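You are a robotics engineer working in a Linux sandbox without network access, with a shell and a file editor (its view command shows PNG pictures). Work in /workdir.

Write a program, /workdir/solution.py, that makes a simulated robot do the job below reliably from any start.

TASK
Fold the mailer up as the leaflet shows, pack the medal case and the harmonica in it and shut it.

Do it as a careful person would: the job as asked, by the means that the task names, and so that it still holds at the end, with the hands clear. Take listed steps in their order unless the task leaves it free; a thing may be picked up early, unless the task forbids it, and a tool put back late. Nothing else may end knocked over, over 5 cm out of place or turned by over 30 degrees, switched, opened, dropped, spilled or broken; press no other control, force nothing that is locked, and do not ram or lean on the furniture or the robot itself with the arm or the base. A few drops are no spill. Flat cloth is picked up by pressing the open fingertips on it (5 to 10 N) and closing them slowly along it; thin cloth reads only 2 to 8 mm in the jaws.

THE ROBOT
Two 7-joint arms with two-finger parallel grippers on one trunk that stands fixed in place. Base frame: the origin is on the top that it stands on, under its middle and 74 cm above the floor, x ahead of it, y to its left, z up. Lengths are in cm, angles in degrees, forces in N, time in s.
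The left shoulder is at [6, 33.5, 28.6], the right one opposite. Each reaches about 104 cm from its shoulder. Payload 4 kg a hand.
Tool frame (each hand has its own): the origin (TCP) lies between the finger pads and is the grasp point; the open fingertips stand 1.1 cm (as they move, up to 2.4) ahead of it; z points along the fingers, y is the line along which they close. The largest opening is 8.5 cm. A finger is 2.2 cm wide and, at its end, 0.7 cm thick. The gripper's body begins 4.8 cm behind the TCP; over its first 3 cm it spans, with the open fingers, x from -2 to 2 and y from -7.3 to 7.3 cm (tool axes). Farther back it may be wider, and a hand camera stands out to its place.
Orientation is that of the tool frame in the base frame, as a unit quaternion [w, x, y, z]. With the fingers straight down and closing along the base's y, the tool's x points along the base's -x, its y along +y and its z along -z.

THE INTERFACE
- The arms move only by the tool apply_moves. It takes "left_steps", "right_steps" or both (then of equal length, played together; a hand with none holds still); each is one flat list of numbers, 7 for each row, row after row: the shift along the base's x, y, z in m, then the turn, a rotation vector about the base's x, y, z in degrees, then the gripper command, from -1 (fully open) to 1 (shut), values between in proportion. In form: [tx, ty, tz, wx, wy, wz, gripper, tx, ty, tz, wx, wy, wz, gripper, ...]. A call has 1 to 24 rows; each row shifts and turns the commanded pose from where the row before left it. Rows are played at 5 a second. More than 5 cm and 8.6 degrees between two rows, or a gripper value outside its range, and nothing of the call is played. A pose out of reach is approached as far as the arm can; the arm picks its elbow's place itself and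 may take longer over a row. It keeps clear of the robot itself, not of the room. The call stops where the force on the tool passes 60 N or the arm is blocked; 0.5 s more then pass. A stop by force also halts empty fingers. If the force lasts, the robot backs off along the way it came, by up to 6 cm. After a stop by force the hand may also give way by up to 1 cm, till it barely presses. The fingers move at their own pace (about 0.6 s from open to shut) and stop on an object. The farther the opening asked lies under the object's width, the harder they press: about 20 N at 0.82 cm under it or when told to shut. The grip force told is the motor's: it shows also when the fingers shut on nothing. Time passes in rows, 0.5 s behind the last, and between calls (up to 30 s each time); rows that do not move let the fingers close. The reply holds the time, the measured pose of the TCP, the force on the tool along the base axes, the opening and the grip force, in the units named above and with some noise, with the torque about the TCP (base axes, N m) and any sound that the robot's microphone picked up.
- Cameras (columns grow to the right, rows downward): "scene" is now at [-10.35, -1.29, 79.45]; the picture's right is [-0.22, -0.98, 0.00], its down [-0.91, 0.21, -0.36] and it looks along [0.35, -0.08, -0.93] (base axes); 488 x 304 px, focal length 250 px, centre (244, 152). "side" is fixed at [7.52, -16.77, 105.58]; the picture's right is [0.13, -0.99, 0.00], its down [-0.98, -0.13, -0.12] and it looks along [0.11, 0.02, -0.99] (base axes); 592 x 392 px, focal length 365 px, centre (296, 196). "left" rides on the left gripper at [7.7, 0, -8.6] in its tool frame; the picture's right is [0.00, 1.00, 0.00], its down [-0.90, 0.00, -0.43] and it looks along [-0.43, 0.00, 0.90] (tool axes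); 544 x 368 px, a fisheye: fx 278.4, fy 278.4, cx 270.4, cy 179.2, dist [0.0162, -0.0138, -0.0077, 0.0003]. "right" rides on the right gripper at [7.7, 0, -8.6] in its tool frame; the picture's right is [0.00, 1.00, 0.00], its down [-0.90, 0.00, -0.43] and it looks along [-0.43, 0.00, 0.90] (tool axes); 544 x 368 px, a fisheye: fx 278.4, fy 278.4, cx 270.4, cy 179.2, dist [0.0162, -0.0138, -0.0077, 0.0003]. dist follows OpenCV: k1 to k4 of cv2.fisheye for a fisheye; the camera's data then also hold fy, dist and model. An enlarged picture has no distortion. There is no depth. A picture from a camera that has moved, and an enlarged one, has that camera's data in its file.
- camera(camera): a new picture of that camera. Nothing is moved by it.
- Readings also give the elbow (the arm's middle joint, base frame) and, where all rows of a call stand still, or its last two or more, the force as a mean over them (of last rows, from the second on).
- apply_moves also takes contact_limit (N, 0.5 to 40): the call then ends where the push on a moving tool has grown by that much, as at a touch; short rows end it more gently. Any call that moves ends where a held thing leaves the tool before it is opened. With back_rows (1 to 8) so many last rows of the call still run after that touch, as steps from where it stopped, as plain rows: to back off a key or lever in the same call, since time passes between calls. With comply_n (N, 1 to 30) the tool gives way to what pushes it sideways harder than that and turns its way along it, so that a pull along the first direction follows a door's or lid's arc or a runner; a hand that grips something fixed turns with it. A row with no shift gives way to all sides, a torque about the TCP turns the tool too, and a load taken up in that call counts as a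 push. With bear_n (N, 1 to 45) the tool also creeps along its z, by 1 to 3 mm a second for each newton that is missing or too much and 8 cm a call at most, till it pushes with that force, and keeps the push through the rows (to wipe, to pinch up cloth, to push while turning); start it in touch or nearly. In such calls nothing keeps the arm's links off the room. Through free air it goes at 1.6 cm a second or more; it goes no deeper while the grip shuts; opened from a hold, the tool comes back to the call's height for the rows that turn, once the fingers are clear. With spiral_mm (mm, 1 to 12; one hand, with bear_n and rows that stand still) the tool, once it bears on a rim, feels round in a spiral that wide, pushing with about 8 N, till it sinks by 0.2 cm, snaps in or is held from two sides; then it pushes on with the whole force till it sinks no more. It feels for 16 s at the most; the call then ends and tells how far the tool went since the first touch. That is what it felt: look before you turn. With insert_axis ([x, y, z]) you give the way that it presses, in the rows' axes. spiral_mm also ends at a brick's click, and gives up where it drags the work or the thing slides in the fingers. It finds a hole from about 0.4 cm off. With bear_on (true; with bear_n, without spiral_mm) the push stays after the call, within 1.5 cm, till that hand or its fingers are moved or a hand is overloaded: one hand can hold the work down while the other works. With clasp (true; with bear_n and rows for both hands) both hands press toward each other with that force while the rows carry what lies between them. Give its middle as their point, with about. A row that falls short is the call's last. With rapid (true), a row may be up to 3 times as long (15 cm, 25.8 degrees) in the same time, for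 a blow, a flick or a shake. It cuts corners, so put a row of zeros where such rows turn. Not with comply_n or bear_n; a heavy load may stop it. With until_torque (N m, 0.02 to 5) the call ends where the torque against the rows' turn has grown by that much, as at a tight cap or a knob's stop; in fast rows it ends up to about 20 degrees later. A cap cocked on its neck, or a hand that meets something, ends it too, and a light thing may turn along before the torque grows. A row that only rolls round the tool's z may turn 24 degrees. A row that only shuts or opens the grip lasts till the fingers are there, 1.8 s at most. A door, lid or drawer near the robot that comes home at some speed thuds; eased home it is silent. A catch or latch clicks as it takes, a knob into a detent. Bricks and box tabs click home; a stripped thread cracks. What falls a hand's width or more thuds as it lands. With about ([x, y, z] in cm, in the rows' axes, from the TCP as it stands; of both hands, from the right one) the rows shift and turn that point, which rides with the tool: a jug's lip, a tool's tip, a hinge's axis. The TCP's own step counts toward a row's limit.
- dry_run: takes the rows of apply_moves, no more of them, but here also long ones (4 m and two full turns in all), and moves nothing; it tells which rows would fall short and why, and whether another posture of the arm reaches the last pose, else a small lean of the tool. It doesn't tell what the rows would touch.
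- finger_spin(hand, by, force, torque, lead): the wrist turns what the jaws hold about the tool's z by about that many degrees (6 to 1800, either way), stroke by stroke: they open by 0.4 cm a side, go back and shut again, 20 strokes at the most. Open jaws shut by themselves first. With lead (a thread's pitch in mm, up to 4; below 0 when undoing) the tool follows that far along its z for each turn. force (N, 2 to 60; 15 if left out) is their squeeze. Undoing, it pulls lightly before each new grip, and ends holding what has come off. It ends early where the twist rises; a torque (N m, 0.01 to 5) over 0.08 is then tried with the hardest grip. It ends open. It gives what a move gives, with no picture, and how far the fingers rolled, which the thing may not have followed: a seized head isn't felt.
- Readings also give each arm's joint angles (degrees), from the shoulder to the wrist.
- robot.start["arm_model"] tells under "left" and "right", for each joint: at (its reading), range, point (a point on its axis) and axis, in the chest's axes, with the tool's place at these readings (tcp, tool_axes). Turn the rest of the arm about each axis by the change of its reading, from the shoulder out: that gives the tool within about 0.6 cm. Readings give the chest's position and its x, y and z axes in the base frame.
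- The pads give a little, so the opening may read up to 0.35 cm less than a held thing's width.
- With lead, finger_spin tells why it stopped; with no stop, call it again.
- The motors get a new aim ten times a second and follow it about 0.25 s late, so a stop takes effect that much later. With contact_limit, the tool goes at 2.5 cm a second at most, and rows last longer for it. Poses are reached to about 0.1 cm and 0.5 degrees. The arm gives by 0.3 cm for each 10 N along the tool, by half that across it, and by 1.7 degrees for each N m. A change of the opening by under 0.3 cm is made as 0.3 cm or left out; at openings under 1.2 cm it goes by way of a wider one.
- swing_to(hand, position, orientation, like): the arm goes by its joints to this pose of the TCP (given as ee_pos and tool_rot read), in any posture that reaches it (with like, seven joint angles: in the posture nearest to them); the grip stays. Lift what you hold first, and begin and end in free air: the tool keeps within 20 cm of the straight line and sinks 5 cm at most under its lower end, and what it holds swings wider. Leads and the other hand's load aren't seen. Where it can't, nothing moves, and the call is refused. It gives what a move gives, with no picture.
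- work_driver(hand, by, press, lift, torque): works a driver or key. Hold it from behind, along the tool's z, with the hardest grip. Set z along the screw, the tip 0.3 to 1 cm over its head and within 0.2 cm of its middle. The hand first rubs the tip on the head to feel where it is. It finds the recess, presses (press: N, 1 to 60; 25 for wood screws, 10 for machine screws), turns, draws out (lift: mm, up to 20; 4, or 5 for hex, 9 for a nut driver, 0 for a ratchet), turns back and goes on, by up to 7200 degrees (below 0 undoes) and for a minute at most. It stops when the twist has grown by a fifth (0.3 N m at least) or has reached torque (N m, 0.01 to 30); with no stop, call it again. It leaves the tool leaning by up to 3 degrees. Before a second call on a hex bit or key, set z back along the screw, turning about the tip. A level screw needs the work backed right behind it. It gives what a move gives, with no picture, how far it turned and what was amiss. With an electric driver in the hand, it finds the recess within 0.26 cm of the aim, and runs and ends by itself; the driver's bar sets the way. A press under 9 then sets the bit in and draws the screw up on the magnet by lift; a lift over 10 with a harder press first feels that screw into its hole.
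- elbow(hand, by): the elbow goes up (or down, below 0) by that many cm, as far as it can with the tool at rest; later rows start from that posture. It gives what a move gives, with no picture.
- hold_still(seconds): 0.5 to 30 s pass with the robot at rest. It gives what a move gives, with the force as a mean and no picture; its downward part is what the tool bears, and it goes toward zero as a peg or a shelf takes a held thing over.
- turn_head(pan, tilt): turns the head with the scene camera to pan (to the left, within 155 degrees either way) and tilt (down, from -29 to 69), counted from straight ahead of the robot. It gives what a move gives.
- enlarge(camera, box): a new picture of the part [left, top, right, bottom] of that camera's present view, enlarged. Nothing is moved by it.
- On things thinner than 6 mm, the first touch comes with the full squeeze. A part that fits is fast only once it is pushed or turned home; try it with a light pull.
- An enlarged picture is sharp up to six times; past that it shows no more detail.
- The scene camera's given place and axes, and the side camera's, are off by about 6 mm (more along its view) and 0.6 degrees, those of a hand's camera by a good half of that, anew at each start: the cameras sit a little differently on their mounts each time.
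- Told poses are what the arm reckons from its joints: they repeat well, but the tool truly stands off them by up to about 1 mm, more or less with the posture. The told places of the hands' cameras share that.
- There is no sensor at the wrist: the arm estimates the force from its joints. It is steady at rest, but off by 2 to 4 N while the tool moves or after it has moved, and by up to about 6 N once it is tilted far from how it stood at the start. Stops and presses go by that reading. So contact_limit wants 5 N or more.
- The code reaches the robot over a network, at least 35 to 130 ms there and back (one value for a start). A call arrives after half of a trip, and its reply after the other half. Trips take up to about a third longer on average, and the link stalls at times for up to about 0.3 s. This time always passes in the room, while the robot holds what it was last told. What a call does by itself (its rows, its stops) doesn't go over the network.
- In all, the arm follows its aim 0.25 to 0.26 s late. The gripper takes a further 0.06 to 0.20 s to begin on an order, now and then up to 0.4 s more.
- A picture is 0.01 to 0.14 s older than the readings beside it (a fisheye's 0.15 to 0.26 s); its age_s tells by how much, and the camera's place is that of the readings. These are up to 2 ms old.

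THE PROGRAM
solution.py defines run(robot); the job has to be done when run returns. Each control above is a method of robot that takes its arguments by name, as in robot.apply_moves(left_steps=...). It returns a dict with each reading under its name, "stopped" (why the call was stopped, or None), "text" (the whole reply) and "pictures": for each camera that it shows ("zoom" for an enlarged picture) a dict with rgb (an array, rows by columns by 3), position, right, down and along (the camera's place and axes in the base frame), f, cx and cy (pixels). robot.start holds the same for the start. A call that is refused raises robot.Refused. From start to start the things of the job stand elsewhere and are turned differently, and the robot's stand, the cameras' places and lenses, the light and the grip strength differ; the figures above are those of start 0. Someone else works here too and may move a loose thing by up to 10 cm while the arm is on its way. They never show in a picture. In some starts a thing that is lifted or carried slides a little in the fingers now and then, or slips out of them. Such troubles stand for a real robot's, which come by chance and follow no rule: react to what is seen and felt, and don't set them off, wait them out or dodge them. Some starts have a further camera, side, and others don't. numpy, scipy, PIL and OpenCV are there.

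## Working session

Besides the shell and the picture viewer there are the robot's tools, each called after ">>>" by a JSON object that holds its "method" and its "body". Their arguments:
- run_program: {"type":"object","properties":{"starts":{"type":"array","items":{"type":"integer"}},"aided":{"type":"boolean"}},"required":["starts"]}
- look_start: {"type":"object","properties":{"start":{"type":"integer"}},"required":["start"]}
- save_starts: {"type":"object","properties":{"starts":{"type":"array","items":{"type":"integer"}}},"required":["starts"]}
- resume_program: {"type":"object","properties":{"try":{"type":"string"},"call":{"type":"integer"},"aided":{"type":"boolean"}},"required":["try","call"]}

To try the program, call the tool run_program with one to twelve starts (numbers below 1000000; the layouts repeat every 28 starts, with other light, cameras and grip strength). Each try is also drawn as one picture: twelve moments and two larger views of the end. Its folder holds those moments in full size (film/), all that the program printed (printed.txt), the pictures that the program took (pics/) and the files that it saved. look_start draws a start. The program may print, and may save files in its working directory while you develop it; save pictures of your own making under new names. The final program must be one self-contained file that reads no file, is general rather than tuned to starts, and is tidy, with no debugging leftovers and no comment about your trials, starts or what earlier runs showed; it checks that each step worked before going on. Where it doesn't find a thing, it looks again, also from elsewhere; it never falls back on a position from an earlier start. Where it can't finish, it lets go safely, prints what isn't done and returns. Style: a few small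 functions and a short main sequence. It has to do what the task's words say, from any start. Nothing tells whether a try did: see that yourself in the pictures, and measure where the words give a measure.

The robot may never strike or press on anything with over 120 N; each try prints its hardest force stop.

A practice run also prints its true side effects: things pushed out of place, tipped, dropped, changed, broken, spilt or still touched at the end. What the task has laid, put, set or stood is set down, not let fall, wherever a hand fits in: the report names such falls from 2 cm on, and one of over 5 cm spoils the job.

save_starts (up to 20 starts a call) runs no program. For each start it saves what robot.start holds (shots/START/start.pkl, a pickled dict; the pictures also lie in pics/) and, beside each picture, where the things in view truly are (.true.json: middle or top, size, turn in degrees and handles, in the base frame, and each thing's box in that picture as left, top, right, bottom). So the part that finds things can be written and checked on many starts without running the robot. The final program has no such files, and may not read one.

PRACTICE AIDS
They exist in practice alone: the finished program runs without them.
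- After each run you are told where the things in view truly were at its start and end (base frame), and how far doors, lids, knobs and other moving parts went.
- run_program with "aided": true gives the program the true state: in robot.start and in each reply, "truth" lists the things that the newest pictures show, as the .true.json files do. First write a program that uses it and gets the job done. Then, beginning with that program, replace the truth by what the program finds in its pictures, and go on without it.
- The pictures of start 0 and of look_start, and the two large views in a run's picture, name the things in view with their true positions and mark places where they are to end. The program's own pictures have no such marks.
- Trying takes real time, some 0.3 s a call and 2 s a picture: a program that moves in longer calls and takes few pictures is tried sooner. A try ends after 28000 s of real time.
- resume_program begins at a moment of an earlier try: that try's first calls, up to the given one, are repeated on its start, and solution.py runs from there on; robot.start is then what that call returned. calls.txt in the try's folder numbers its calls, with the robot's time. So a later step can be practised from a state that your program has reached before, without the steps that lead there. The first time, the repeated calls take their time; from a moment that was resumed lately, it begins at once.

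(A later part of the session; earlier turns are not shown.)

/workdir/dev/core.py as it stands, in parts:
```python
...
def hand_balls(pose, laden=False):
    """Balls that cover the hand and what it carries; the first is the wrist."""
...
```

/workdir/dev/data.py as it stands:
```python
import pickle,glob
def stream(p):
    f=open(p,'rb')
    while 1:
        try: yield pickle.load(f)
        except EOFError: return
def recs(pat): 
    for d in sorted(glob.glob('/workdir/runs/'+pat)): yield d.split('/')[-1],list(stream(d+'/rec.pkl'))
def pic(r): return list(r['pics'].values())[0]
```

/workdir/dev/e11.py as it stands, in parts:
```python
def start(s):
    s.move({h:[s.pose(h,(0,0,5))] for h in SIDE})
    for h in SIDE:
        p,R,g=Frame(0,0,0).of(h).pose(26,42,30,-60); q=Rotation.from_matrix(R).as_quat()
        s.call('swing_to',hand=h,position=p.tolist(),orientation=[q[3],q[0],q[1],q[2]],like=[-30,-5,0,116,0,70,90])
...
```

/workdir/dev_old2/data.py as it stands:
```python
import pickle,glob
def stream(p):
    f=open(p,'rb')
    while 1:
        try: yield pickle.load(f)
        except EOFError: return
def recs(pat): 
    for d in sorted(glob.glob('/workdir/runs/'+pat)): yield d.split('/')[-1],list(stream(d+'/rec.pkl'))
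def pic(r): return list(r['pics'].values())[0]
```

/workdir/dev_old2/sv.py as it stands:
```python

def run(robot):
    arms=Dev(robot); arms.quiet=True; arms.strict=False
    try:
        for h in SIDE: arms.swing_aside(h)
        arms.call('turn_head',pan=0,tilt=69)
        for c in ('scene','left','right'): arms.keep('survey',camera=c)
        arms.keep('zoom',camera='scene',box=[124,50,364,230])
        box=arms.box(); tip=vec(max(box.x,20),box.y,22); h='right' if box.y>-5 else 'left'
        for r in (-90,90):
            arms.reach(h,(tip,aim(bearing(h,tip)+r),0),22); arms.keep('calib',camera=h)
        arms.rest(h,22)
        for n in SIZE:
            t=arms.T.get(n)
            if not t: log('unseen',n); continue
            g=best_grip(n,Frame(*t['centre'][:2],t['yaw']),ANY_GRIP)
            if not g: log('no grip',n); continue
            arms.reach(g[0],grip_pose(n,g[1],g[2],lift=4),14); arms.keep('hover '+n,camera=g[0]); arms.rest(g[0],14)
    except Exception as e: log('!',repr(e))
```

>>> {"method": "run_program", "body": {"starts": [0,3,13,22], "aided": true}}

```text
start 0: the program ran to its end; ended at 107 s after 52 calls; force stops 1, the hardest at 60 N; side effects: wiping leaflet is still touched; picture: runs/108_start0/film.png
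truly, at the start (base frame, cm): mailer middle [17.3, 1.6, 0.2], turned 104.0 degrees; medal case middle [20.3, -32.7, 1.0], turned -5.0 degrees; mailer inside top [17.0, 1.5, 0.3], turned 104.0 degrees; harmonica middle [0.8, 17.5, 1.0], turned 19.0 degrees; mailer front wall middle [25.8, 3.8, 0.2], turned to 0.0 degrees (shut 90.0, open 0.0); mailer right front ear middle [22.9, 14.9, 0.2], turned to -0.0 degrees (shut 90.0, open 0.0); mailer left front ear middle [28.6, -7.3, 0.2], turned to -0.0 degrees (shut 90.0, open 0.0); mailer right outer wall middle [14.2, 13.7, 0.2], turned to -0.0 degrees (shut 90.0, open 0.0); mailer right wall top middle [13.3, 17.1, 0.2], turned to 0.0 degrees (shut 90.0, open 0.0); mailer left inner wall middle [22.2, -17.2, 0.2], turned to 0.0 degrees (shut 90.0, open 0.0); mailer right inner wall middle [12.5, 20.4, 0.2], turned to 0.0 degrees (shut 90.0, open 0.0); mailer left wall top middle [21.3, -13.8, 0.2], turned to 0.0 degrees (shut 90.0, open 0.0); mailer left outer wall middle [20.5, -10.5, 0.2], turned to -0.0 degrees (shut 90.0, open 0.0)
truly, at the end (base frame, cm): mailer middle [17.3, 1.6, 0.2], turned 104.0 degrees; medal case middle [21.9, -45.9, 1.0], turned -60.0 degrees; mailer inside top [17.0, 1.5, 0.3], turned 104.0 degrees; harmonica middle [0.8, 17.5, 1.0], turned 19.0 degrees; dock leaflet middle [-29.8, 18.8, 13.3], turned -89.0 degrees; mailer right lid wing middle [-2.2, 7.5, 0.2], turned to 0.0 degrees (shut 90.0, open 0.0); mailer tuck flap middle [-7.6, -4.8, 0.2], turned to -0.0 degrees (shut 90.0, open 0.0); mailer right back ear middle [6.1, 10.6, 0.2], turned to 0.0 degrees (shut 90.0, open 0.0); mailer lid middle [0.4, -2.7, 0.2], turned to -0.0 degrees (shut 90.0, open 0.0); fan vane middle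 [-6.5, -71.3, 3.0], turned 90.0 degrees; mailer back wall middle [8.8, -0.6, 0.2], turned to -0.0 degrees (shut 90.0, open 0.0); mailer right inner wall middle [12.5, 20.4, 0.2], turned to 0.0 degrees (shut 90.0, open 0.0); mailer right wall top middle [13.3, 17.1, 0.2], turned to 0.0 degrees (shut 90.0, open 0.0); fan vane middle [-6.5, -83.7, 3.0], turned -90.0 degrees; mailer right outer wall middle [14.2, 13.7, 0.2], turned to -0.0 degrees (shut 90.0, open 0.0); fan vane middle [-13.5, -71.3, 3.0], turned 90.0 degrees
truly, parts that move: mailer front wall turns from 90 (shut) to 0 (open) degrees: 0 at the start, 0 to 0 on the way, 0 at the end; mailer right front ear turns from 90 (shut) to 0 (open) degrees: -0 at the start, -0 to -0 on the way, -0 at the end; mailer left front ear turns from 90 (shut) to 0 (open) degrees: -0 at the start, -0 to -0 on the way, -0 at the end; mailer right outer wall turns from 90 (shut) to 0 (open) degrees: -0 at the start, -0 to -0 on the way, -0 at the end; mailer right wall top turns from 90 (shut) to 0 (open) degrees: 0 at the start, 0 to 0 on the way, 0 at the end; mailer left inner wall turns from 90 (shut) to 0 (open) degrees: 0 at the start, 0 to 0 on the way, 0 at the end; mailer right inner wall turns from 90 (shut) to 0 (open) degrees: 0 at the start, 0 to 0 on the way, 0 at the end; mailer left wall top turns from 90 (shut) to 0 (open) degrees: 0 at the start, 0 to 0 on the way, 0 at the end

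start 3: the program ran to its end; ended at 301 s after 131 calls; force stops 0; side effects: kb box flap is still touched; kb box left inner is still touched; picture: runs/108_start3/film.png
truly, at the start (base frame, cm): mailer middle [11.8, -15.7, 0.2], turned -87.0 degrees; medal case middle [18.3, 22.0, 1.0], turned 78.0 degrees; mailer inside top [12.2, -15.7, 0.3], turned -87.0 degrees; harmonica middle [25.2, -42.7, 1.0], turned -44.0 degrees; wiping dock middle [71.0, -13.0, 3.1], turned 90.0 degrees; mailer tuck flap middle [37.5, -14.2, 0.2], turned to -0.0 degrees (shut 90.0, open 0.0); laptop drive middle [71.0, 11.0, 6.0], turned 0.0 degrees; mailer leaflet middle [46.0, 18.8, 13.3], turned -94.0 degrees; dock leaflet middle [51.9, -35.0, 13.3], turned 90.0 degrees; laptop drive middle [71.0, 17.0, 6.0], turned 180.0 degrees; mailer left lid wing middle [28.6, -4.2, 0.2], turned to 0.0 degrees (shut 90.0, open 0.0); mailer lid middle [29.2, -14.7, 0.2], turned to -0.0 degrees (shut 90.0, open 0.0); memory stick middle [80.0, 9.5, 4.6], turned 180.0 degrees; stick holder middle [74.0, 16.0, 1.5], turned 90.0 degrees; memory stick middle [80.0, 14.0, 4.6], turned 0.0 degrees; mailer right lid wing middle [29.9, -25.2, 0.2], turned to 0.0 degrees (shut 90.0, open 0.0)
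truly, at the end (base frame, cm): mailer middle [2.1, -5.6, 0.2], turned -92.0 degrees; medal case middle [24.1, 46.0, 1.0], turned -90.0 degrees; mailer inside top [2.5, -5.6, 0.3], turned -92.0 degrees; harmonica middle [25.2, -42.7, 1.0], turned -44.0 degrees; mailer left inner wall middle [2.9, 13.8, 0.1], turned to 1.2 degrees (shut 90.0, open 0.0); mailer left wall top middle [2.7, 10.4, 0.1], turned to -1.1 degrees (shut 90.0, open 0.0); mailer tuck flap middle [7.2, -5.8, 19.9], turned to 24.9 degrees (shut 90.0, open 0.0); mailer left outer wall middle [2.6, 6.9, 0.2], turned to -0.0 degrees (shut 90.0, open 0.0); mailer left back ear middle [8.6, 5.7, 3.1], turned to 0.3 degrees (shut 90.0, open 0.0); mailer left front ear middle [-6.1, 6.3, 0.2], turned to 0.1 degrees (shut 90.0, open 0.0); mailer lid middle [8.6, -5.8, 11.9], turned to 10.0 degrees (shut 90.0, open 0.0); mailer left lid wing middle [9.0, 4.7, 11.9], turned to 0.5 degrees (shut 90.0, open 0.0); mailer right lid wing middle [8.1, -16.3, 11.9], turned to 0.5 degrees (shut 90.0, open 0.0); mailer back wall middle [8.2, -5.8, 3.3], turned to 81.4 degrees (shut 90.0, open 0.0); mailer front wall middle [-6.6, -5.2, 0.2], turned to 0.1 degrees (shut 90.0, open 0.0); mailer right back ear middle [7.8, -17.3, 3.1], turned to 0.4 degrees (shut 90.0, open 0.0)
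truly, parts that move: mailer tuck flap turns from 90 (shut) to 0 (open) degrees: -0 at the start, -0 to 42.8 on the way, 24.9 at the end; mailer left lid wing turns from 90 (shut) to 0 (open) degrees: 0 at the start, 0 to 0.5 on the way, 0.5 at the end; mailer lid turns from 90 (shut) to 0 (open) degrees: -0 at the start, -0.1 to 14.2 on the way, 10 at the end; mailer right lid wing turns from 90 (shut) to 0 (open) degrees: 0 at the start, 0 to 0.5 on the way, 0.5 at the end; mailer right inner wall turns from 90 (shut) to 0 (open) degrees: 0 at the start, 0 to 0 on the way, -0 at the end; mailer right wall top turns from 90 (shut) to 0 (open) degrees: 0 at the start, 0 to 0 on the way, -0 at the end; mailer left inner wall turns from 90 (shut) to 0 (open) degrees: 0 at the start, 0 to 1.2 on the way, 1.2 at the end; mailer left wall top turns from 90 (shut) to 0 (open) degrees: 0 at the start, -1.1 to 0 on the way, -1.1 at the end

start 13: the program ran to its end; ended at 426 s after 170 calls; force stops 0; side effects: wiping leaflet was pushed out of place; kb box left inner is still touched; picture: runs/108_start13/film.png
truly, at the start (base frame, cm): mailer middle [3.0, -16.8, 0.2], turned -81.0 degrees; medal case middle [16.2, 8.4, 1.0], turned 24.0 degrees; mailer inside top [3.4, -16.7, 0.3], turned -81.0 degrees; harmonica middle [17.9, -37.8, 1.0], turned -71.0 degrees; dock leaflet middle [46.9, -40.0, 13.3], turned 90.0 degrees; desktop drive middle [69.0, -51.0, 8.4], turned 180.0 degrees; desktop drive middle [69.0, -44.0, 8.4], turned 0.0 degrees; mailer leaflet middle [41.8, 13.1, 13.3], turned -96.0 degrees; drive holder middle [69.0, -47.5, 1.5], turned 90.0 degrees; mailer tuck flap middle [28.4, -12.9, 0.2], turned to -0.0 degrees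 (shut 90.0, open 0.0); mailer left lid wing middle [18.7, -3.8, 0.2], turned to 0.0 degrees (shut 90.0, open 0.0); mailer lid middle [20.2, -14.2, 0.2], turned to -0.0 degrees (shut 90.0, open 0.0); laptop drive middle [66.0, 6.0, 6.0], turned 0.0 degrees; laptop drive middle [66.0, 12.0, 6.0], turned 180.0 degrees; mailer right lid wing middle [21.9, -24.6, 0.2], turned to 0.0 degrees (shut 90.0, open 0.0); mailer left back ear middle [9.8, -4.1, 0.2], turned to 0.0 degrees (shut 90.0, open 0.0)
truly, at the end (base frame, cm): mailer middle [-0.8, -9.5, 0.2], turned -78.0 degrees; medal case middle [10.1, 60.0, 1.0], turned 0.0 degrees; mailer inside top [-0.4, -9.4, 0.3], turned -78.0 degrees; harmonica middle [20.0, -50.0, 1.0], turned -121.0 degrees; mailer left inner wall middle [-4.7, 9.5, 0.1], turned to 0.9 degrees (shut 90.0, open 0.0); mailer left wall top middle [-4.0, 6.2, 0.1], turned to -0.8 degrees (shut 90.0, open 0.0); mailer left outer wall middle [-3.3, 2.8, 0.2], turned to -0.0 degrees (shut 90.0, open 0.0); mailer left back ear middle [5.3, 3.5, 1.0], turned to 0.2 degrees (shut 90.0, open 0.0); mailer left front ear middle [-11.6, 0.0, 0.2], turned to 0.1 degrees (shut 90.0, open 0.0); mailer left lid wing middle [13.2, 4.1, 4.8], turned to 0.9 degrees (shut 90.0, open 0.0); mailer back wall middle [7.8, -7.7, 1.1], turned to 16.8 degrees (shut 90.0, open 0.0); mailer front wall middle [-9.3, -11.2, 0.2], turned to 0.0 degrees (shut 90.0, open 0.0); mailer lid middle [15.3, -6.2, 4.8], turned to 14.1 degrees (shut 90.0, open 0.0); mailer tuck flap middle [21.7, -4.9, 9.7], turned to 18.4 degrees (shut 90.0, open 0.0); mailer right outer wall middle [1.8, -21.7, 0.2], turned to 0.1 degrees (shut 90.0, open 0.0); mailer right back ear middle [9.9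, -19.0, 1.1], turned to 0.7 degrees (shut 90.0, open 0.0)
truly, parts that move: mailer tuck flap turns from 90 (shut) to 0 (open) degrees: -0 at the start, -0 to 43.9 on the way, 18.4 at the end; mailer left lid wing turns from 90 (shut) to 0 (open) degrees: 0 at the start, 0 to 1 on the way, 0.9 at the end; mailer lid turns from 90 (shut) to 0 (open) degrees: -0 at the start, -0 to 19 on the way, 14.1 at the end; mailer right lid wing turns from 90 (shut) to 0 (open) degrees: 0 at the start, 0 to 0.8 on the way, 0.7 at the end; mailer left back ear turns from 90 (shut) to 0 (open) degrees: 0 at the start, 0 to 0.2 on the way, 0.2 at the end; mailer right inner wall turns from 90 (shut) to 0 (open) degrees: 0 at the start, 0 to 0 on the way, 0 at the end; mailer right wall top turns from 90 (shut) to 0 (open) degrees: 0 at the start, 0 to 0 on the way, -0 at the end; mailer left inner wall turns from 90 (shut) to 0 (open) degrees: 0 at the start, 0 to 0.9 on the way, 0.9 at the end

start 22: the program ran to its end; ended at 428 s after 175 calls; force stops 0; side effects: none; picture: runs/108_start22/film.png
truly, at the start (base frame, cm): mailer middle [6.1, 17.5, 0.2], turned 92.0 degrees; medal case middle [13.5, -17.8, 1.0], turned -157.0 degrees; mailer inside top [5.7, 17.5, 0.3], turned 92.0 degrees; harmonica middle [-0.3, 53.5, 1.0], turned -5.0 degrees; mailer left front ear middle [15.1, 6.3, 0.2], turned to -0.0 degrees (shut 90.0, open 0.0); mailer front wall middle [14.9, 17.8, 0.2], turned to 0.0 degrees (shut 90.0, open 0.0); mailer left wall top middle [6.5, 1.5, 0.2], turned to 0.0 degrees (shut 90.0, open 0.0); mailer left inner wall middle [6.6, -1.9, 0.2], turned to 0.0 degrees (shut 90.0, open 0.0); mailer left outer wall middle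 [6.4, 5.0, 0.2], turned to -0.0 degrees (shut 90.0, open 0.0); mailer right front ear middle [14.4, 29.3, 0.2], turned to -0.0 degrees (shut 90.0, open 0.0)
truly, at the end (base frame, cm): mailer middle [16.9, 0.8, 0.2], turned 82.0 degrees; medal case middle [12.2, -52.6, 1.0], turned 120.0 degrees; mailer inside top [16.5, 0.8, 0.3], turned 82.0 degrees; harmonica middle [-0.3, 53.5, 1.0], turned -5.0 degrees; fan vane middle [-16.5, -63.7, 3.0], turned -90.0 degrees; fan vane middle [-16.5, -51.3, 3.0], turned 90.0 degrees; fan vane middle [-23.5, -63.7, 3.0], turned -90.0 degrees
truly, parts that move: mailer left front ear turns from 90 (shut) to 0 (open) degrees: -0 at the start, -0 to 1.1 on the way, 1 at the end; mailer front wall turns from 90 (shut) to 0 (open) degrees: 0 at the start, -2.7 to 0.3 on the way, -1.6 at the end; mailer left wall top turns from 90 (shut) to 0 (open) degrees: 0 at the start, -0.1 to 0 on the way, -0.1 at the end; mailer left inner wall turns from 90 (shut) to 0 (open) degrees: 0 at the start, 0 to 0 on the way, -0 at the end; mailer left outer wall turns from 90 (shut) to 0 (open) degrees: -0 at the start, -0 to 0.2 on the way, 0.1 at the end; mailer right front ear turns from 90 (shut) to 0 (open) degrees: -0 at the start, -0 to 0.1 on the way, 0.1 at the end; mailer right inner wall turns from 90 (shut) to 0 (open) degrees: 0 at the start, 0 to 0.1 on the way, 0 at the end; mailer right wall top turns from 90 (shut) to 0 (open) degrees: 0 at the start, -0.1 to 0.1 on the way, 0.1 at the end
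```

```bash
cd /workdir; dev/sm 4
```

```text
== 108_start0
  ! RETRY the medal case is not put aside
#46 t=96 l[-0.6, 17.4, 9.2] F[0, 0, 0] g5.7 j147,38,8,122,13,64,-168 sw-3 e-16,18,62 the left wrist leant on something, up to 63 N hardest press of base, trunk or arm so far: 60 N stopped in row 18 (l
  ! RETRY the way of the left hand is blocked
  ! reach again left ['g', 'packing_grip', 'pick_up']
#47 t=98 l[-6.4, 15.6, 12.6] F[2, 1, 2] g5.7 j130,10,6,132,-2,47,-141 sw0 e2,27,70 the left wrist leant on something, up to 5 N hardest press of base, trunk or arm so far: 60 N
#49 t=102 l[-7.7, 15.3, 13.4] F[0, 0, 2] g5.7 j149,36,6,108,10,78,-166 sw-2 e-15,20,63 the left wrist leant on something, up to 56 N hardest press of base, trunk or arm so far: 60 N stopped in row 8 (
  ! RETRY the way of the left hand is blocked
  ! reach again left ['g', 'packing_grip', 'pick_up']
#50 t=104 l[-13.4, 13.5, 17.3] F[3, 2, 1] g5.7 j139,9,5,121,-1,56,-152 sw1 e1,28,70 hardest press of base, trunk or arm so far: 60 N
#52 t=107 l[-11.8, 13.7, 17.3] F[1, 1, 2] g5.7 j149,33,6,100,9,86,-165 sw-1 e-14,21,64 hardest press of base, trunk or arm so far: 60 N stopped in row 9 (left hand): FORCE at 60 N ; the
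Trouble: the way of the left hand is blocked ['run', 'do_job', 'g', 'packing_grip', 'pick_up', 'reach', 'tries']
== 108_start3
  ! RETRY the medal case is not put aside
#51 t=118 l[4.0, -8.5, -0.3] F[5, -7, 18] g8.8 j88,42,-7,114,12,24,-14 sw6 e7,5,60 left hand OOR: row 12 (row 12: the arm would meet the robot's body; short by 1.0 cm and 0.0 degrees)
CAL err(0.14,0.02,-0.3) 
#126 t=286 r[8.1, -1.8, 20.8] F[1, -3, 1] g0.0 j64,7,-24,115,4,59,-92 sw5 e9,-29,70 right hand OOR: row 14 (row 14: the arm would meet the other arm; short by 1.4 cm and 0.0 degrees)
#128 t=295 r[8.1, -1.8, 20.8] F[1, -2, 1] g0.0 j64,7,-24,115,4,59,-92 sw5 e9,-29,70 right hand OOR: row 1 (row 1: the arm would meet the other arm; short by 2.5 cm and 0.0 degrees)
#129 t=297 r[8.1, -1.8, 20.8] F[1, -2, 0] g0.0 j64,7,-24,115,4,59,-92 sw5 e9,-29,70 right hand OOR: row 1 (row 1: the arm would meet the other arm; short by 3.2 cm and 5.0 degrees)
  ! RETRY the way of the right hand is blocked
#130 t=299 r[8.1, -1.8, 20.8] F[1, -3, 0] g0.0 j64,7,-24,115,4,59,-92 sw5 e9,-29,70 right hand OOR: row 1 (row 1: the arm would meet the other arm; short by 3.4 cm and 5.0 degrees)
  ! RETRY the way of the right hand is blocked
#131 t=301 r[8.1, -1.8, 20.8] F[1, -2, 0] g0.0 j64,7,-24,115,4,59,-92 sw5 e9,-29,70 right hand OOR: row 1 (row 1: the arm would meet the other arm; short by 3.4 cm and 5.0 degrees)
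Trouble: the way of the right hand is blocked ['run', 'do_job', 'g', 'stand_lid_up', 'lift_lid', 'rest', 'reach', 'tries']
== 108_start13
  ! RETRY the medal case is not put aside
  ! RETRY the harmonica is not put aside
#74 t=155 l[8.8, -7.2, -0.1] F[3, -9, 22] g8.8 j57,50,-43,115,57,38,-48 sw32 e24,6,56 left hand OOR: row 10 (row 10: the arm would meet the robot's body; short by 0.4 cm and 0.0 degrees)
CAL err(0.22,0.03,-0.5) 
#142 t=320 r[-0.3, -5.4, 20.1] F[0, 1, 0] g0.0 j64,5,-41,119,4,57,-96 sw5 e8,-30,71 right hand OOR: row 17 (row 17: the arm would meet the robot's body; short by 1.5 cm and 0.0 degrees)
#144 t=330 r[-0.2, -5.4, 20.1] F[0, 1, 0] g0.0 j64,5,-41,119,4,57,-96 sw5 e8,-30,71 right hand OOR: row 1 (row 1: the arm would meet the robot's body; short by 3.1 cm and 1.0 degrees)
  ! RETRY the lid cannot be lifted
#153 t=362 r[-0.3, -5.4, 20.1] F[0, 0, 0] g0.0 j71,4,-34,120,3,57,-94 sw4 e8,-31,71 right hand OOR: row 17 (row 17: the arm would meet the robot's body; short by 1.5 cm and 0.0 degrees)
#155 t=372 r[-0.3, -5.4, 20.1] F[0, 1, 0] g0.0 j71,4,-34,120,3,57,-94 sw4 e8,-31,71 right hand OOR: row 1 (row 1: the arm would meet the robot's body; short by 3.1 cm and 0.0 degrees)
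  ! RETRY the lid cannot be lifted
#164 t=404 r[-0.3, -5.5, 20.1] F[2, 0, 0] g0.0 j73,4,-31,120,3,57,-94 sw4 e7,-31,71 right hand OOR: row 17 (row 17: the arm would meet the robot's body; short by 1.5 cm and 0.0 degrees)
#166 t=414 r[-0.2, -5.5, 20.1] F[2, 0, 0] g0.0 j73,4,-31,120,3,57,-94 sw4 e7,-31,71 right hand OOR: row 1 (row 1: the arm would meet the robot's body; short by 3.1 cm and 0.0 degrees)
#170 t425 EYE! stand_lid_up x1 (-0.5,-9.5,11.4) err(0.28,0.05,-0.6) back=20/17
Trouble: the lid cannot be lifted ['run', 'do_job', 'g', 'stand_lid_up', 'tries']
== 108_start22
#35 t82 SEES right False meda (13.0,-17.7,24) err(0.83,34.94,84.5) z1.0 tilt0
  ! RETRY the way of the right hand is blocked
  ! reach again right ['g', 'packing_grip', 'rest']
  ! RETRY the medal case is not put aside
CAL err(0.12,-0.01,-0.4) 
  ! stretch left 24.1
#123 t=281 l[23.9, 38.2, 12.0] F[0, -2, -1] g8.5 j-65,74,-111,134,51,94,8 sw92 e22,70,41
  ! RETRY the blank cannot be taken by its front wall
  ! stretch left 23.8
#145 t=345 l[24.0, 38.0, 12.0] F[-1, 0, -1] g8.5 j-65,73,-110,134,51,93,8 sw91 e22,70,42
  ! RETRY the blank cannot be taken by its front wall
  ! stretch left 23.8
#167 t=409 l[23.9, 38.1, 12.0] F[-1, -2, -1] g8.5 j-64,73,-111,134,51,93,7 sw92 e22,70,41
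Trouble: the blank cannot be taken by its front wall ['run', 'do_job', 'g', 'bring_by_front_wall', 'tries']
```

```bash
cd /workdir && head -8 runs/108_start0/log.txt | cut -c1-200; head -14 runs/108_start22/log.txt | cut -c1-220; cat > /tmp/a.py <<'EOF'
exec(open('/workdir/dev/vt.py').read())
old=None
for r in stream('/workdir/runs/108_start13/rec.pkl'):
    t=r['T'].get('dock leaflet')
    if t and 'dock leaflet' in r['seen']:
        v=(t['centre'],t['yaw'],t['tilt'])
        if v!=old: print(r['n'],r['tag'],v)
        old=v; last=r['n']
print(last)
for n,paths,now,stt,k,stack in stream('/workdir/runs/108_start13/paths.pkl'):
    for h,ps in paths.items():
        B=np.vstack([hand_balls(p) for p in ps]); B=B[(B[:,1]<-17)&(B[:,2]<30)]
        if len(B) and (B[:,0]+B[:,3]).max()>33: print(n+1,h,stack[-4:-1],np.round(B[(B[:,0]+B[:,3]).argmax()],1))
import json
for s in (13,0):
  for t in json.load(open(f'/workdir/shots/{s}/pics/000_scene.true.json'))+json.load(open(f'/workdir/shots/{s}/pics/000_left.true.json')):
    if 'leaflet' in t['name']: print(s,{k:v for k,v in t.items() if k!='box'})
EOF
python /tmp/a.py 2>&1| cut -c1-220
```

```text
#3 t9 clear_arms box=(17.3,1.6,-166.0,0) meda=(20.3,-32.7,1.0,-5.0,0) harm=(0.8,17.5,1.0,19.0,0)
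#19 t40 FIND meda (20.1,-32.0,-6) err(-0.15,0.75,-0.5) z1.0 tilt0
#19 t40 FIND harm (-0.3,17.7,18) err(-1.11,0.20,-1.0) z1.0 tilt0
room 30.5 stands 0
#25 t57 SEES right True meda (20.7,-32.2,-5) err(0.40,0.47,0.0) z1.0 tilt0
#39 t76 SEES right True meda (22.1,-45.6,119) err(0.25,0.30,-1.0) z1.0 tilt0
  ! RETRY the medal case is not put aside
#43 t83 packing_grip meda=(21.9,-45.9,1.0,-60.0,0)
#3 t19 clear_arms box=(6.1,17.5,-178.0,0) meda=(13.5,-17.8,1.0,-157.0,0) harm=(-0.3,53.5,1.0,-5.0,0)
#19 t50 FIND meda (14.2,-18.4,23) err(0.69,-0.60,-0.0) z1.0 tilt0
#19 t50 FIND harm (-0.5,53.4,-5) err(-0.21,-0.11,-0.0) z1.0 tilt0
room 22.0 stands 0
#25 t68 SEES right True meda (13.0,-17.7,24) err(-0.47,0.14,1.5) z1.0 tilt0
#35 t82 SEES right False meda (13.0,-17.7,24) err(0.83,34.94,84.5) z1.0 tilt0
  ! RETRY the way of the right hand is blocked
  ! reach again right ['g', 'packing_grip', 'rest']
#53 t116 FIND meda (12.0,-52.4,120) err(-0.16,0.25,-0.5) z1.0 tilt0
  ! RETRY the medal case is not put aside
#54 t116 packing_grip meda=(12.2,-52.6,1.0,120.0,0)
#54 t116 packing_grip 
#55 t116 EYE drag_to x1 (7.1,17.6,-178.7) err(0.97,0.11,-0.7)
#68 t147 EYE drag_to x2 (14.8,5.6,172.3) err(1.03,-0.13,-0.7)
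3 snap clear_arms ([41.1, -42.4, 13.3], 76.0, 0)
115
Traceback (most recent call last):
  File "/tmp/a.py", line 16, in <module>
    for t in json.load(open(f'/workdir/shots/{s}/pics/000_scene.true.json'))+json.load(open(f'/workdir/shots/{s}/pics/000_left.true.json')):
             ~~~~~~~~~~~~~~~~~~~~~~~~~~~~~~~~~~~~~~~~~~~~~~~~~~~~~~~~~~~~~~~^~~~~~~~~~~~~~~~~~~~~~~~~~~~~~~~~~~~~~~~~~~~~~~~~~~~~~~~~~~~~~~
TypeError: unsupported operand type(s) for +: 'dict' and 'dict'
```

View /workdir/runs/108_start13/film.png

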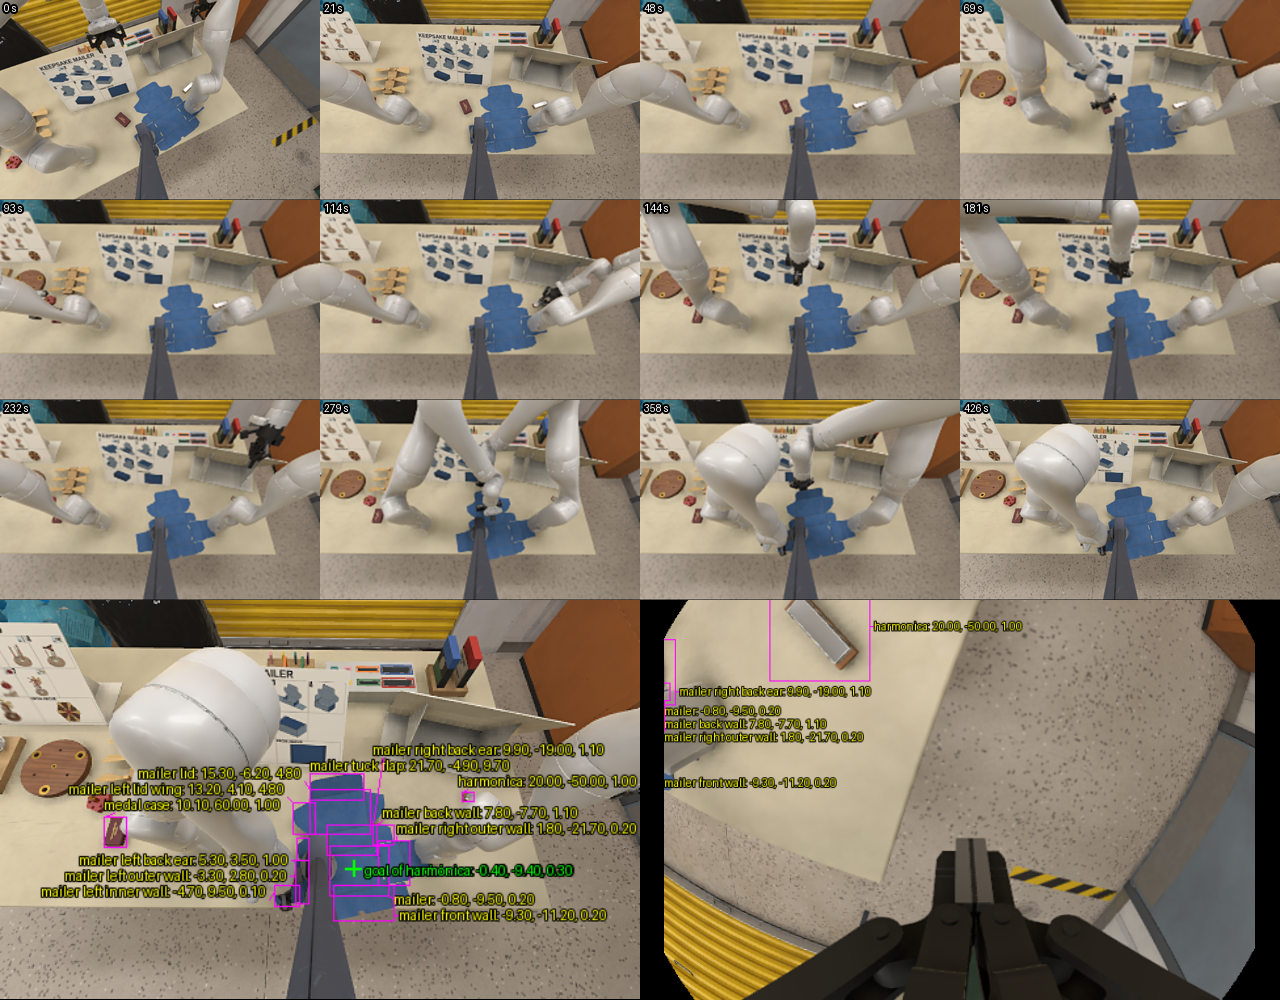

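```bash
cd /workdir && cat dev/sv.py dev/pk.py; grep -h room runs/108*/log.txt; cat > /tmp/a.py <<'EOF'
import json,glob,pickle,numpy as np
for s in range(28):
  T={}
  for f in glob.glob(f'/workdir/shots/{s}/pics/*.true.json'):
    d=json.load(open(f)); d=[v for v in d.values() if isinstance(v,list)][0]
    for t in d: T[t['name']]=t
  st=pickle.load(open(f'/workdir/shots/{s}/start.pkl','rb'))
  g=lambda n: (n[:4],*[round(x) for x in T[n]['centre'][:2]],round(T[n]['yaw'])) if n in T else ''
  print(s,*[g(n) for n in('mailer','medal case','harmonica')],*[(n[:6],*np.round(T[n]['centre'][:2],1).tolist(),T[n]['yaw']) for n in T if 'leaflet' in n],'z',round(st['left_ee_pos'][2]),round(st['right_ee_pos'][2]))
  if s==13: print([T[n] for n in T if 'leaflet' in n])
EOF
python /tmp/a.py | tr -d "'" | sed 's/, /,/g'
```

```text
exec(open('/workdir/dev/vt.py').read())
import pickle
def survey(R,n):
    arms=Arms(FakeRobot(R[n-1]['now'])); eye=Eye(arms); ps=[rp(r) for r in R[:n]]
    eye.look_round=lambda: ps; arms.call=lambda *a,**k: None
    def box(): eye.expect({}); return frame_of(eye.mailer)
    eye.box=box; eye.survey(); return arms,eye
if __name__=='__main__':
  ims=[]
  for name,R in recs(sys.argv[1]):
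    t0=time.time(); arms,eye=survey(R,int(sys.argv[2])); b=frame_of(eye.mailer)
    S=np.array(eye.stands).reshape(-1,4)
    print(name,int(name.split('start')[1])%28,f'room {arms.room} stands',sorted(set(S[:,0].tolist())),f'box({b.x:.0f},{b.y:.0f},{b.yaw:.0f})',{k[:4]:(round(p.x),round(p.y),round(p.yaw)) for k,p in eye.places.items()},round(time.time()-t0,1))
    im=grey(np.clip(eye.bare/6.5,0,1)*1.5-1+(eye.bare>6.5)*.5); im[int((arms.room+40)*2)%220]=(0,0,255); ims.append(label(flip(im),name[9:]))
  show(ims,4)
import sys; sys.argv=['']
__name__='x'
exec(open('/workdir/dev/sv.py').read())
import pickle,json
for name,R in list(recs('088*'))+list(recs('089*')):
    n=3
    if name[:3]=='089': R=R[1:]; n=5
    try: arms,eye=survey(R,n)
    except Trouble as e: print(name,e); continue
    b=frame_of(eye.mailer); turned=abs(b.yaw)>90; S=np.array(eye.stands).reshape(-1,4)
    out=f"{int(name.split('start')[1])%28} room {arms.room} st{sorted(set(S[:,0].tolist()))} box({b.x:.0f},{b.y:.0f},{b.yaw:.0f})"
    for item in SIZE:
        t0=time.time(); p=eye.places[item]; out+=f"\n    {item[:4]} ({p.x:.0f},{p.y:.0f},{p.yaw:.0f})"
        ob={h:arms.obstacles(h) for h in SIDE}
        fit=grips(item,p,PACKING_GRIPS[item],ob)
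        if fit and not in_the_way(p,turned): out+=f" stays {fit[0][0]} lean{fit[0][2]}"; continue
        try:
            (h,w,l),spot=parking_plan(eye,item,turned,ob); eye.places[item]=spot; fit=grips(item,spot,PACKING_GRIPS[item],ob)
            out+=f" -> {h} way{w.yaw:.0f} lean{l} spot({spot.x:.0f},{spot.y:.0f},{spot.yaw:.0f}) then {fit[0][0]} {fit[0][2]} n{len(fit)} {time.time()-t0:.1f}s"
        except Trouble as e: out+=' FAIL '+str(len(grips(item,p,ANY_GRIP,ob)))
    print(out)
room 30.5 stands 0
room 32.5 stands 369
room 22.0 stands 0
room 37.0 stands 369
0 (mail,17,2,104) (meda,20,-33,-5) (harm,1,18,19) z 28 32
1 (mail,19,14,81) (meda,17,-24,47) (harm,22,47,9) z 32 33
2 (mail,10,-15,-81) (meda,23,13,61) (harm,21,-47,-51) (dock l,51.9,-35.0,90.0) (mailer,47.4,19.2,-94.0) z 32 29
3 (mail,12,-16,-87) (meda,18,22,78) (harm,25,-43,-44) (mailer,46.0,18.8,-94.0) (dock l,51.9,-35.0,90.0) z 29 30
4 (mail,21,22,75) (meda,20,-16,160) (harm,25,52,-23) z 30 31
5 (mail,20,17,117) (meda,22,-10,7) (harm,21,53,-167) z 26 32
6 (mail,23,20,55) (meda,7,-11,-136) (harm,2,56,-98) z 24 34
7 (mail,16,9,120) (meda,15,-20,-43) (harm,23,51,-155) z 29 24
8 (mail,16,-5,56) (meda,24,-39,-22) (harm,20,24,38) z 34 28
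9 (mail,14,-1,-99) (meda,18,29,4) (harm,17,-35,-72) (mailer,44.5,22.6,-70.0) (dock l,51.9,-25.0,90.0) z 25 32
10 (mail,16,2,103) (meda,20,-38,-43) (harm,2,24,167) z 25 34
11 (mail,13,-11,-83) (meda,11,17,-35) (harm,5,-48,44) (mailer,47.2,14.8,-75.0) (dock l,51.9,-35.0,90.0) z 24 30
12 (mail,19,-1,65) (meda,24,-40,-126) (harm,9,21,173) z 30 29
13 (mail,3,-17,-81) (meda,16,8,24) (harm,18,-38,-71) (dock l,46.9,-40.0,90.0) (mailer,41.8,13.1,-96.0) z 34 23
[{name: dock leaflet,centre: [46.9,-40.0,13.3],size: [42.0,19.3,26.5],yaw: 90.0,tilt: 0,foot_top_z: [0.0,26.5],box: [-39,106,182,228]},{name: mailer leaflet,centre: [41.8,13.1,13.3],size: [42.0,19.3,26.5],yaw: -96.0,tilt: 0,foot_top_z: [0.0,26.5],box: [199,60,540,296]}]
14 (mail,2,-16,-85) (meda,16,14,-167) (harm,20,-53,141) (mailer,44.0,6.0,-82.0) (dock l,46.9,-40.0,90.0) z 32 34
15 (mail,16,-4,103) (meda,23,-36,-132) (harm,17,21,11) z 33 28
16 (mail,22,21,65) (meda,10,-7,75) (harm,18,50,-7) z 27 29
17 (mail,23,5,115) (meda,8,-23,16) (harm,25,41,-83) z 30 25
18 (mail,23,26,109) (meda,16,-7,168) (harm,16,59,148) z 29 32
19 (mail,20,0,63) (meda,16,-40,-122) (harm,28,42,156) z 29 30
20 (mail,21,5,119) (meda,5,-19,-76) (harm,19,32,33) z 32 32
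21 (mail,18,16,114) (meda,11,-14,7) (harm,18,51,-85) z 29 32
22 (mail,6,18,92) (meda,14,-18,-157) (harm,0,54,-5) z 25 26
23 (mail,17,17,68) (meda,25,-14,-23) (harm,16,61,127) (dock l,-21.9,45.0,-90.0) z 32 34
24 (mail,20,19,67) (meda,29,-12,-60) (harm,16,59,-40) z 31 23
25 (mail,16,3,110) (meda,24,-28,-83) (harm,15,34,-76) z 26 30
26 (mail,17,-6,63) (meda,19,-50,2) (harm,16,27,38) z 25 25
27 (mail,20,16,103) (meda,4,-18,107) (harm,29,53,93) z 31 25
```

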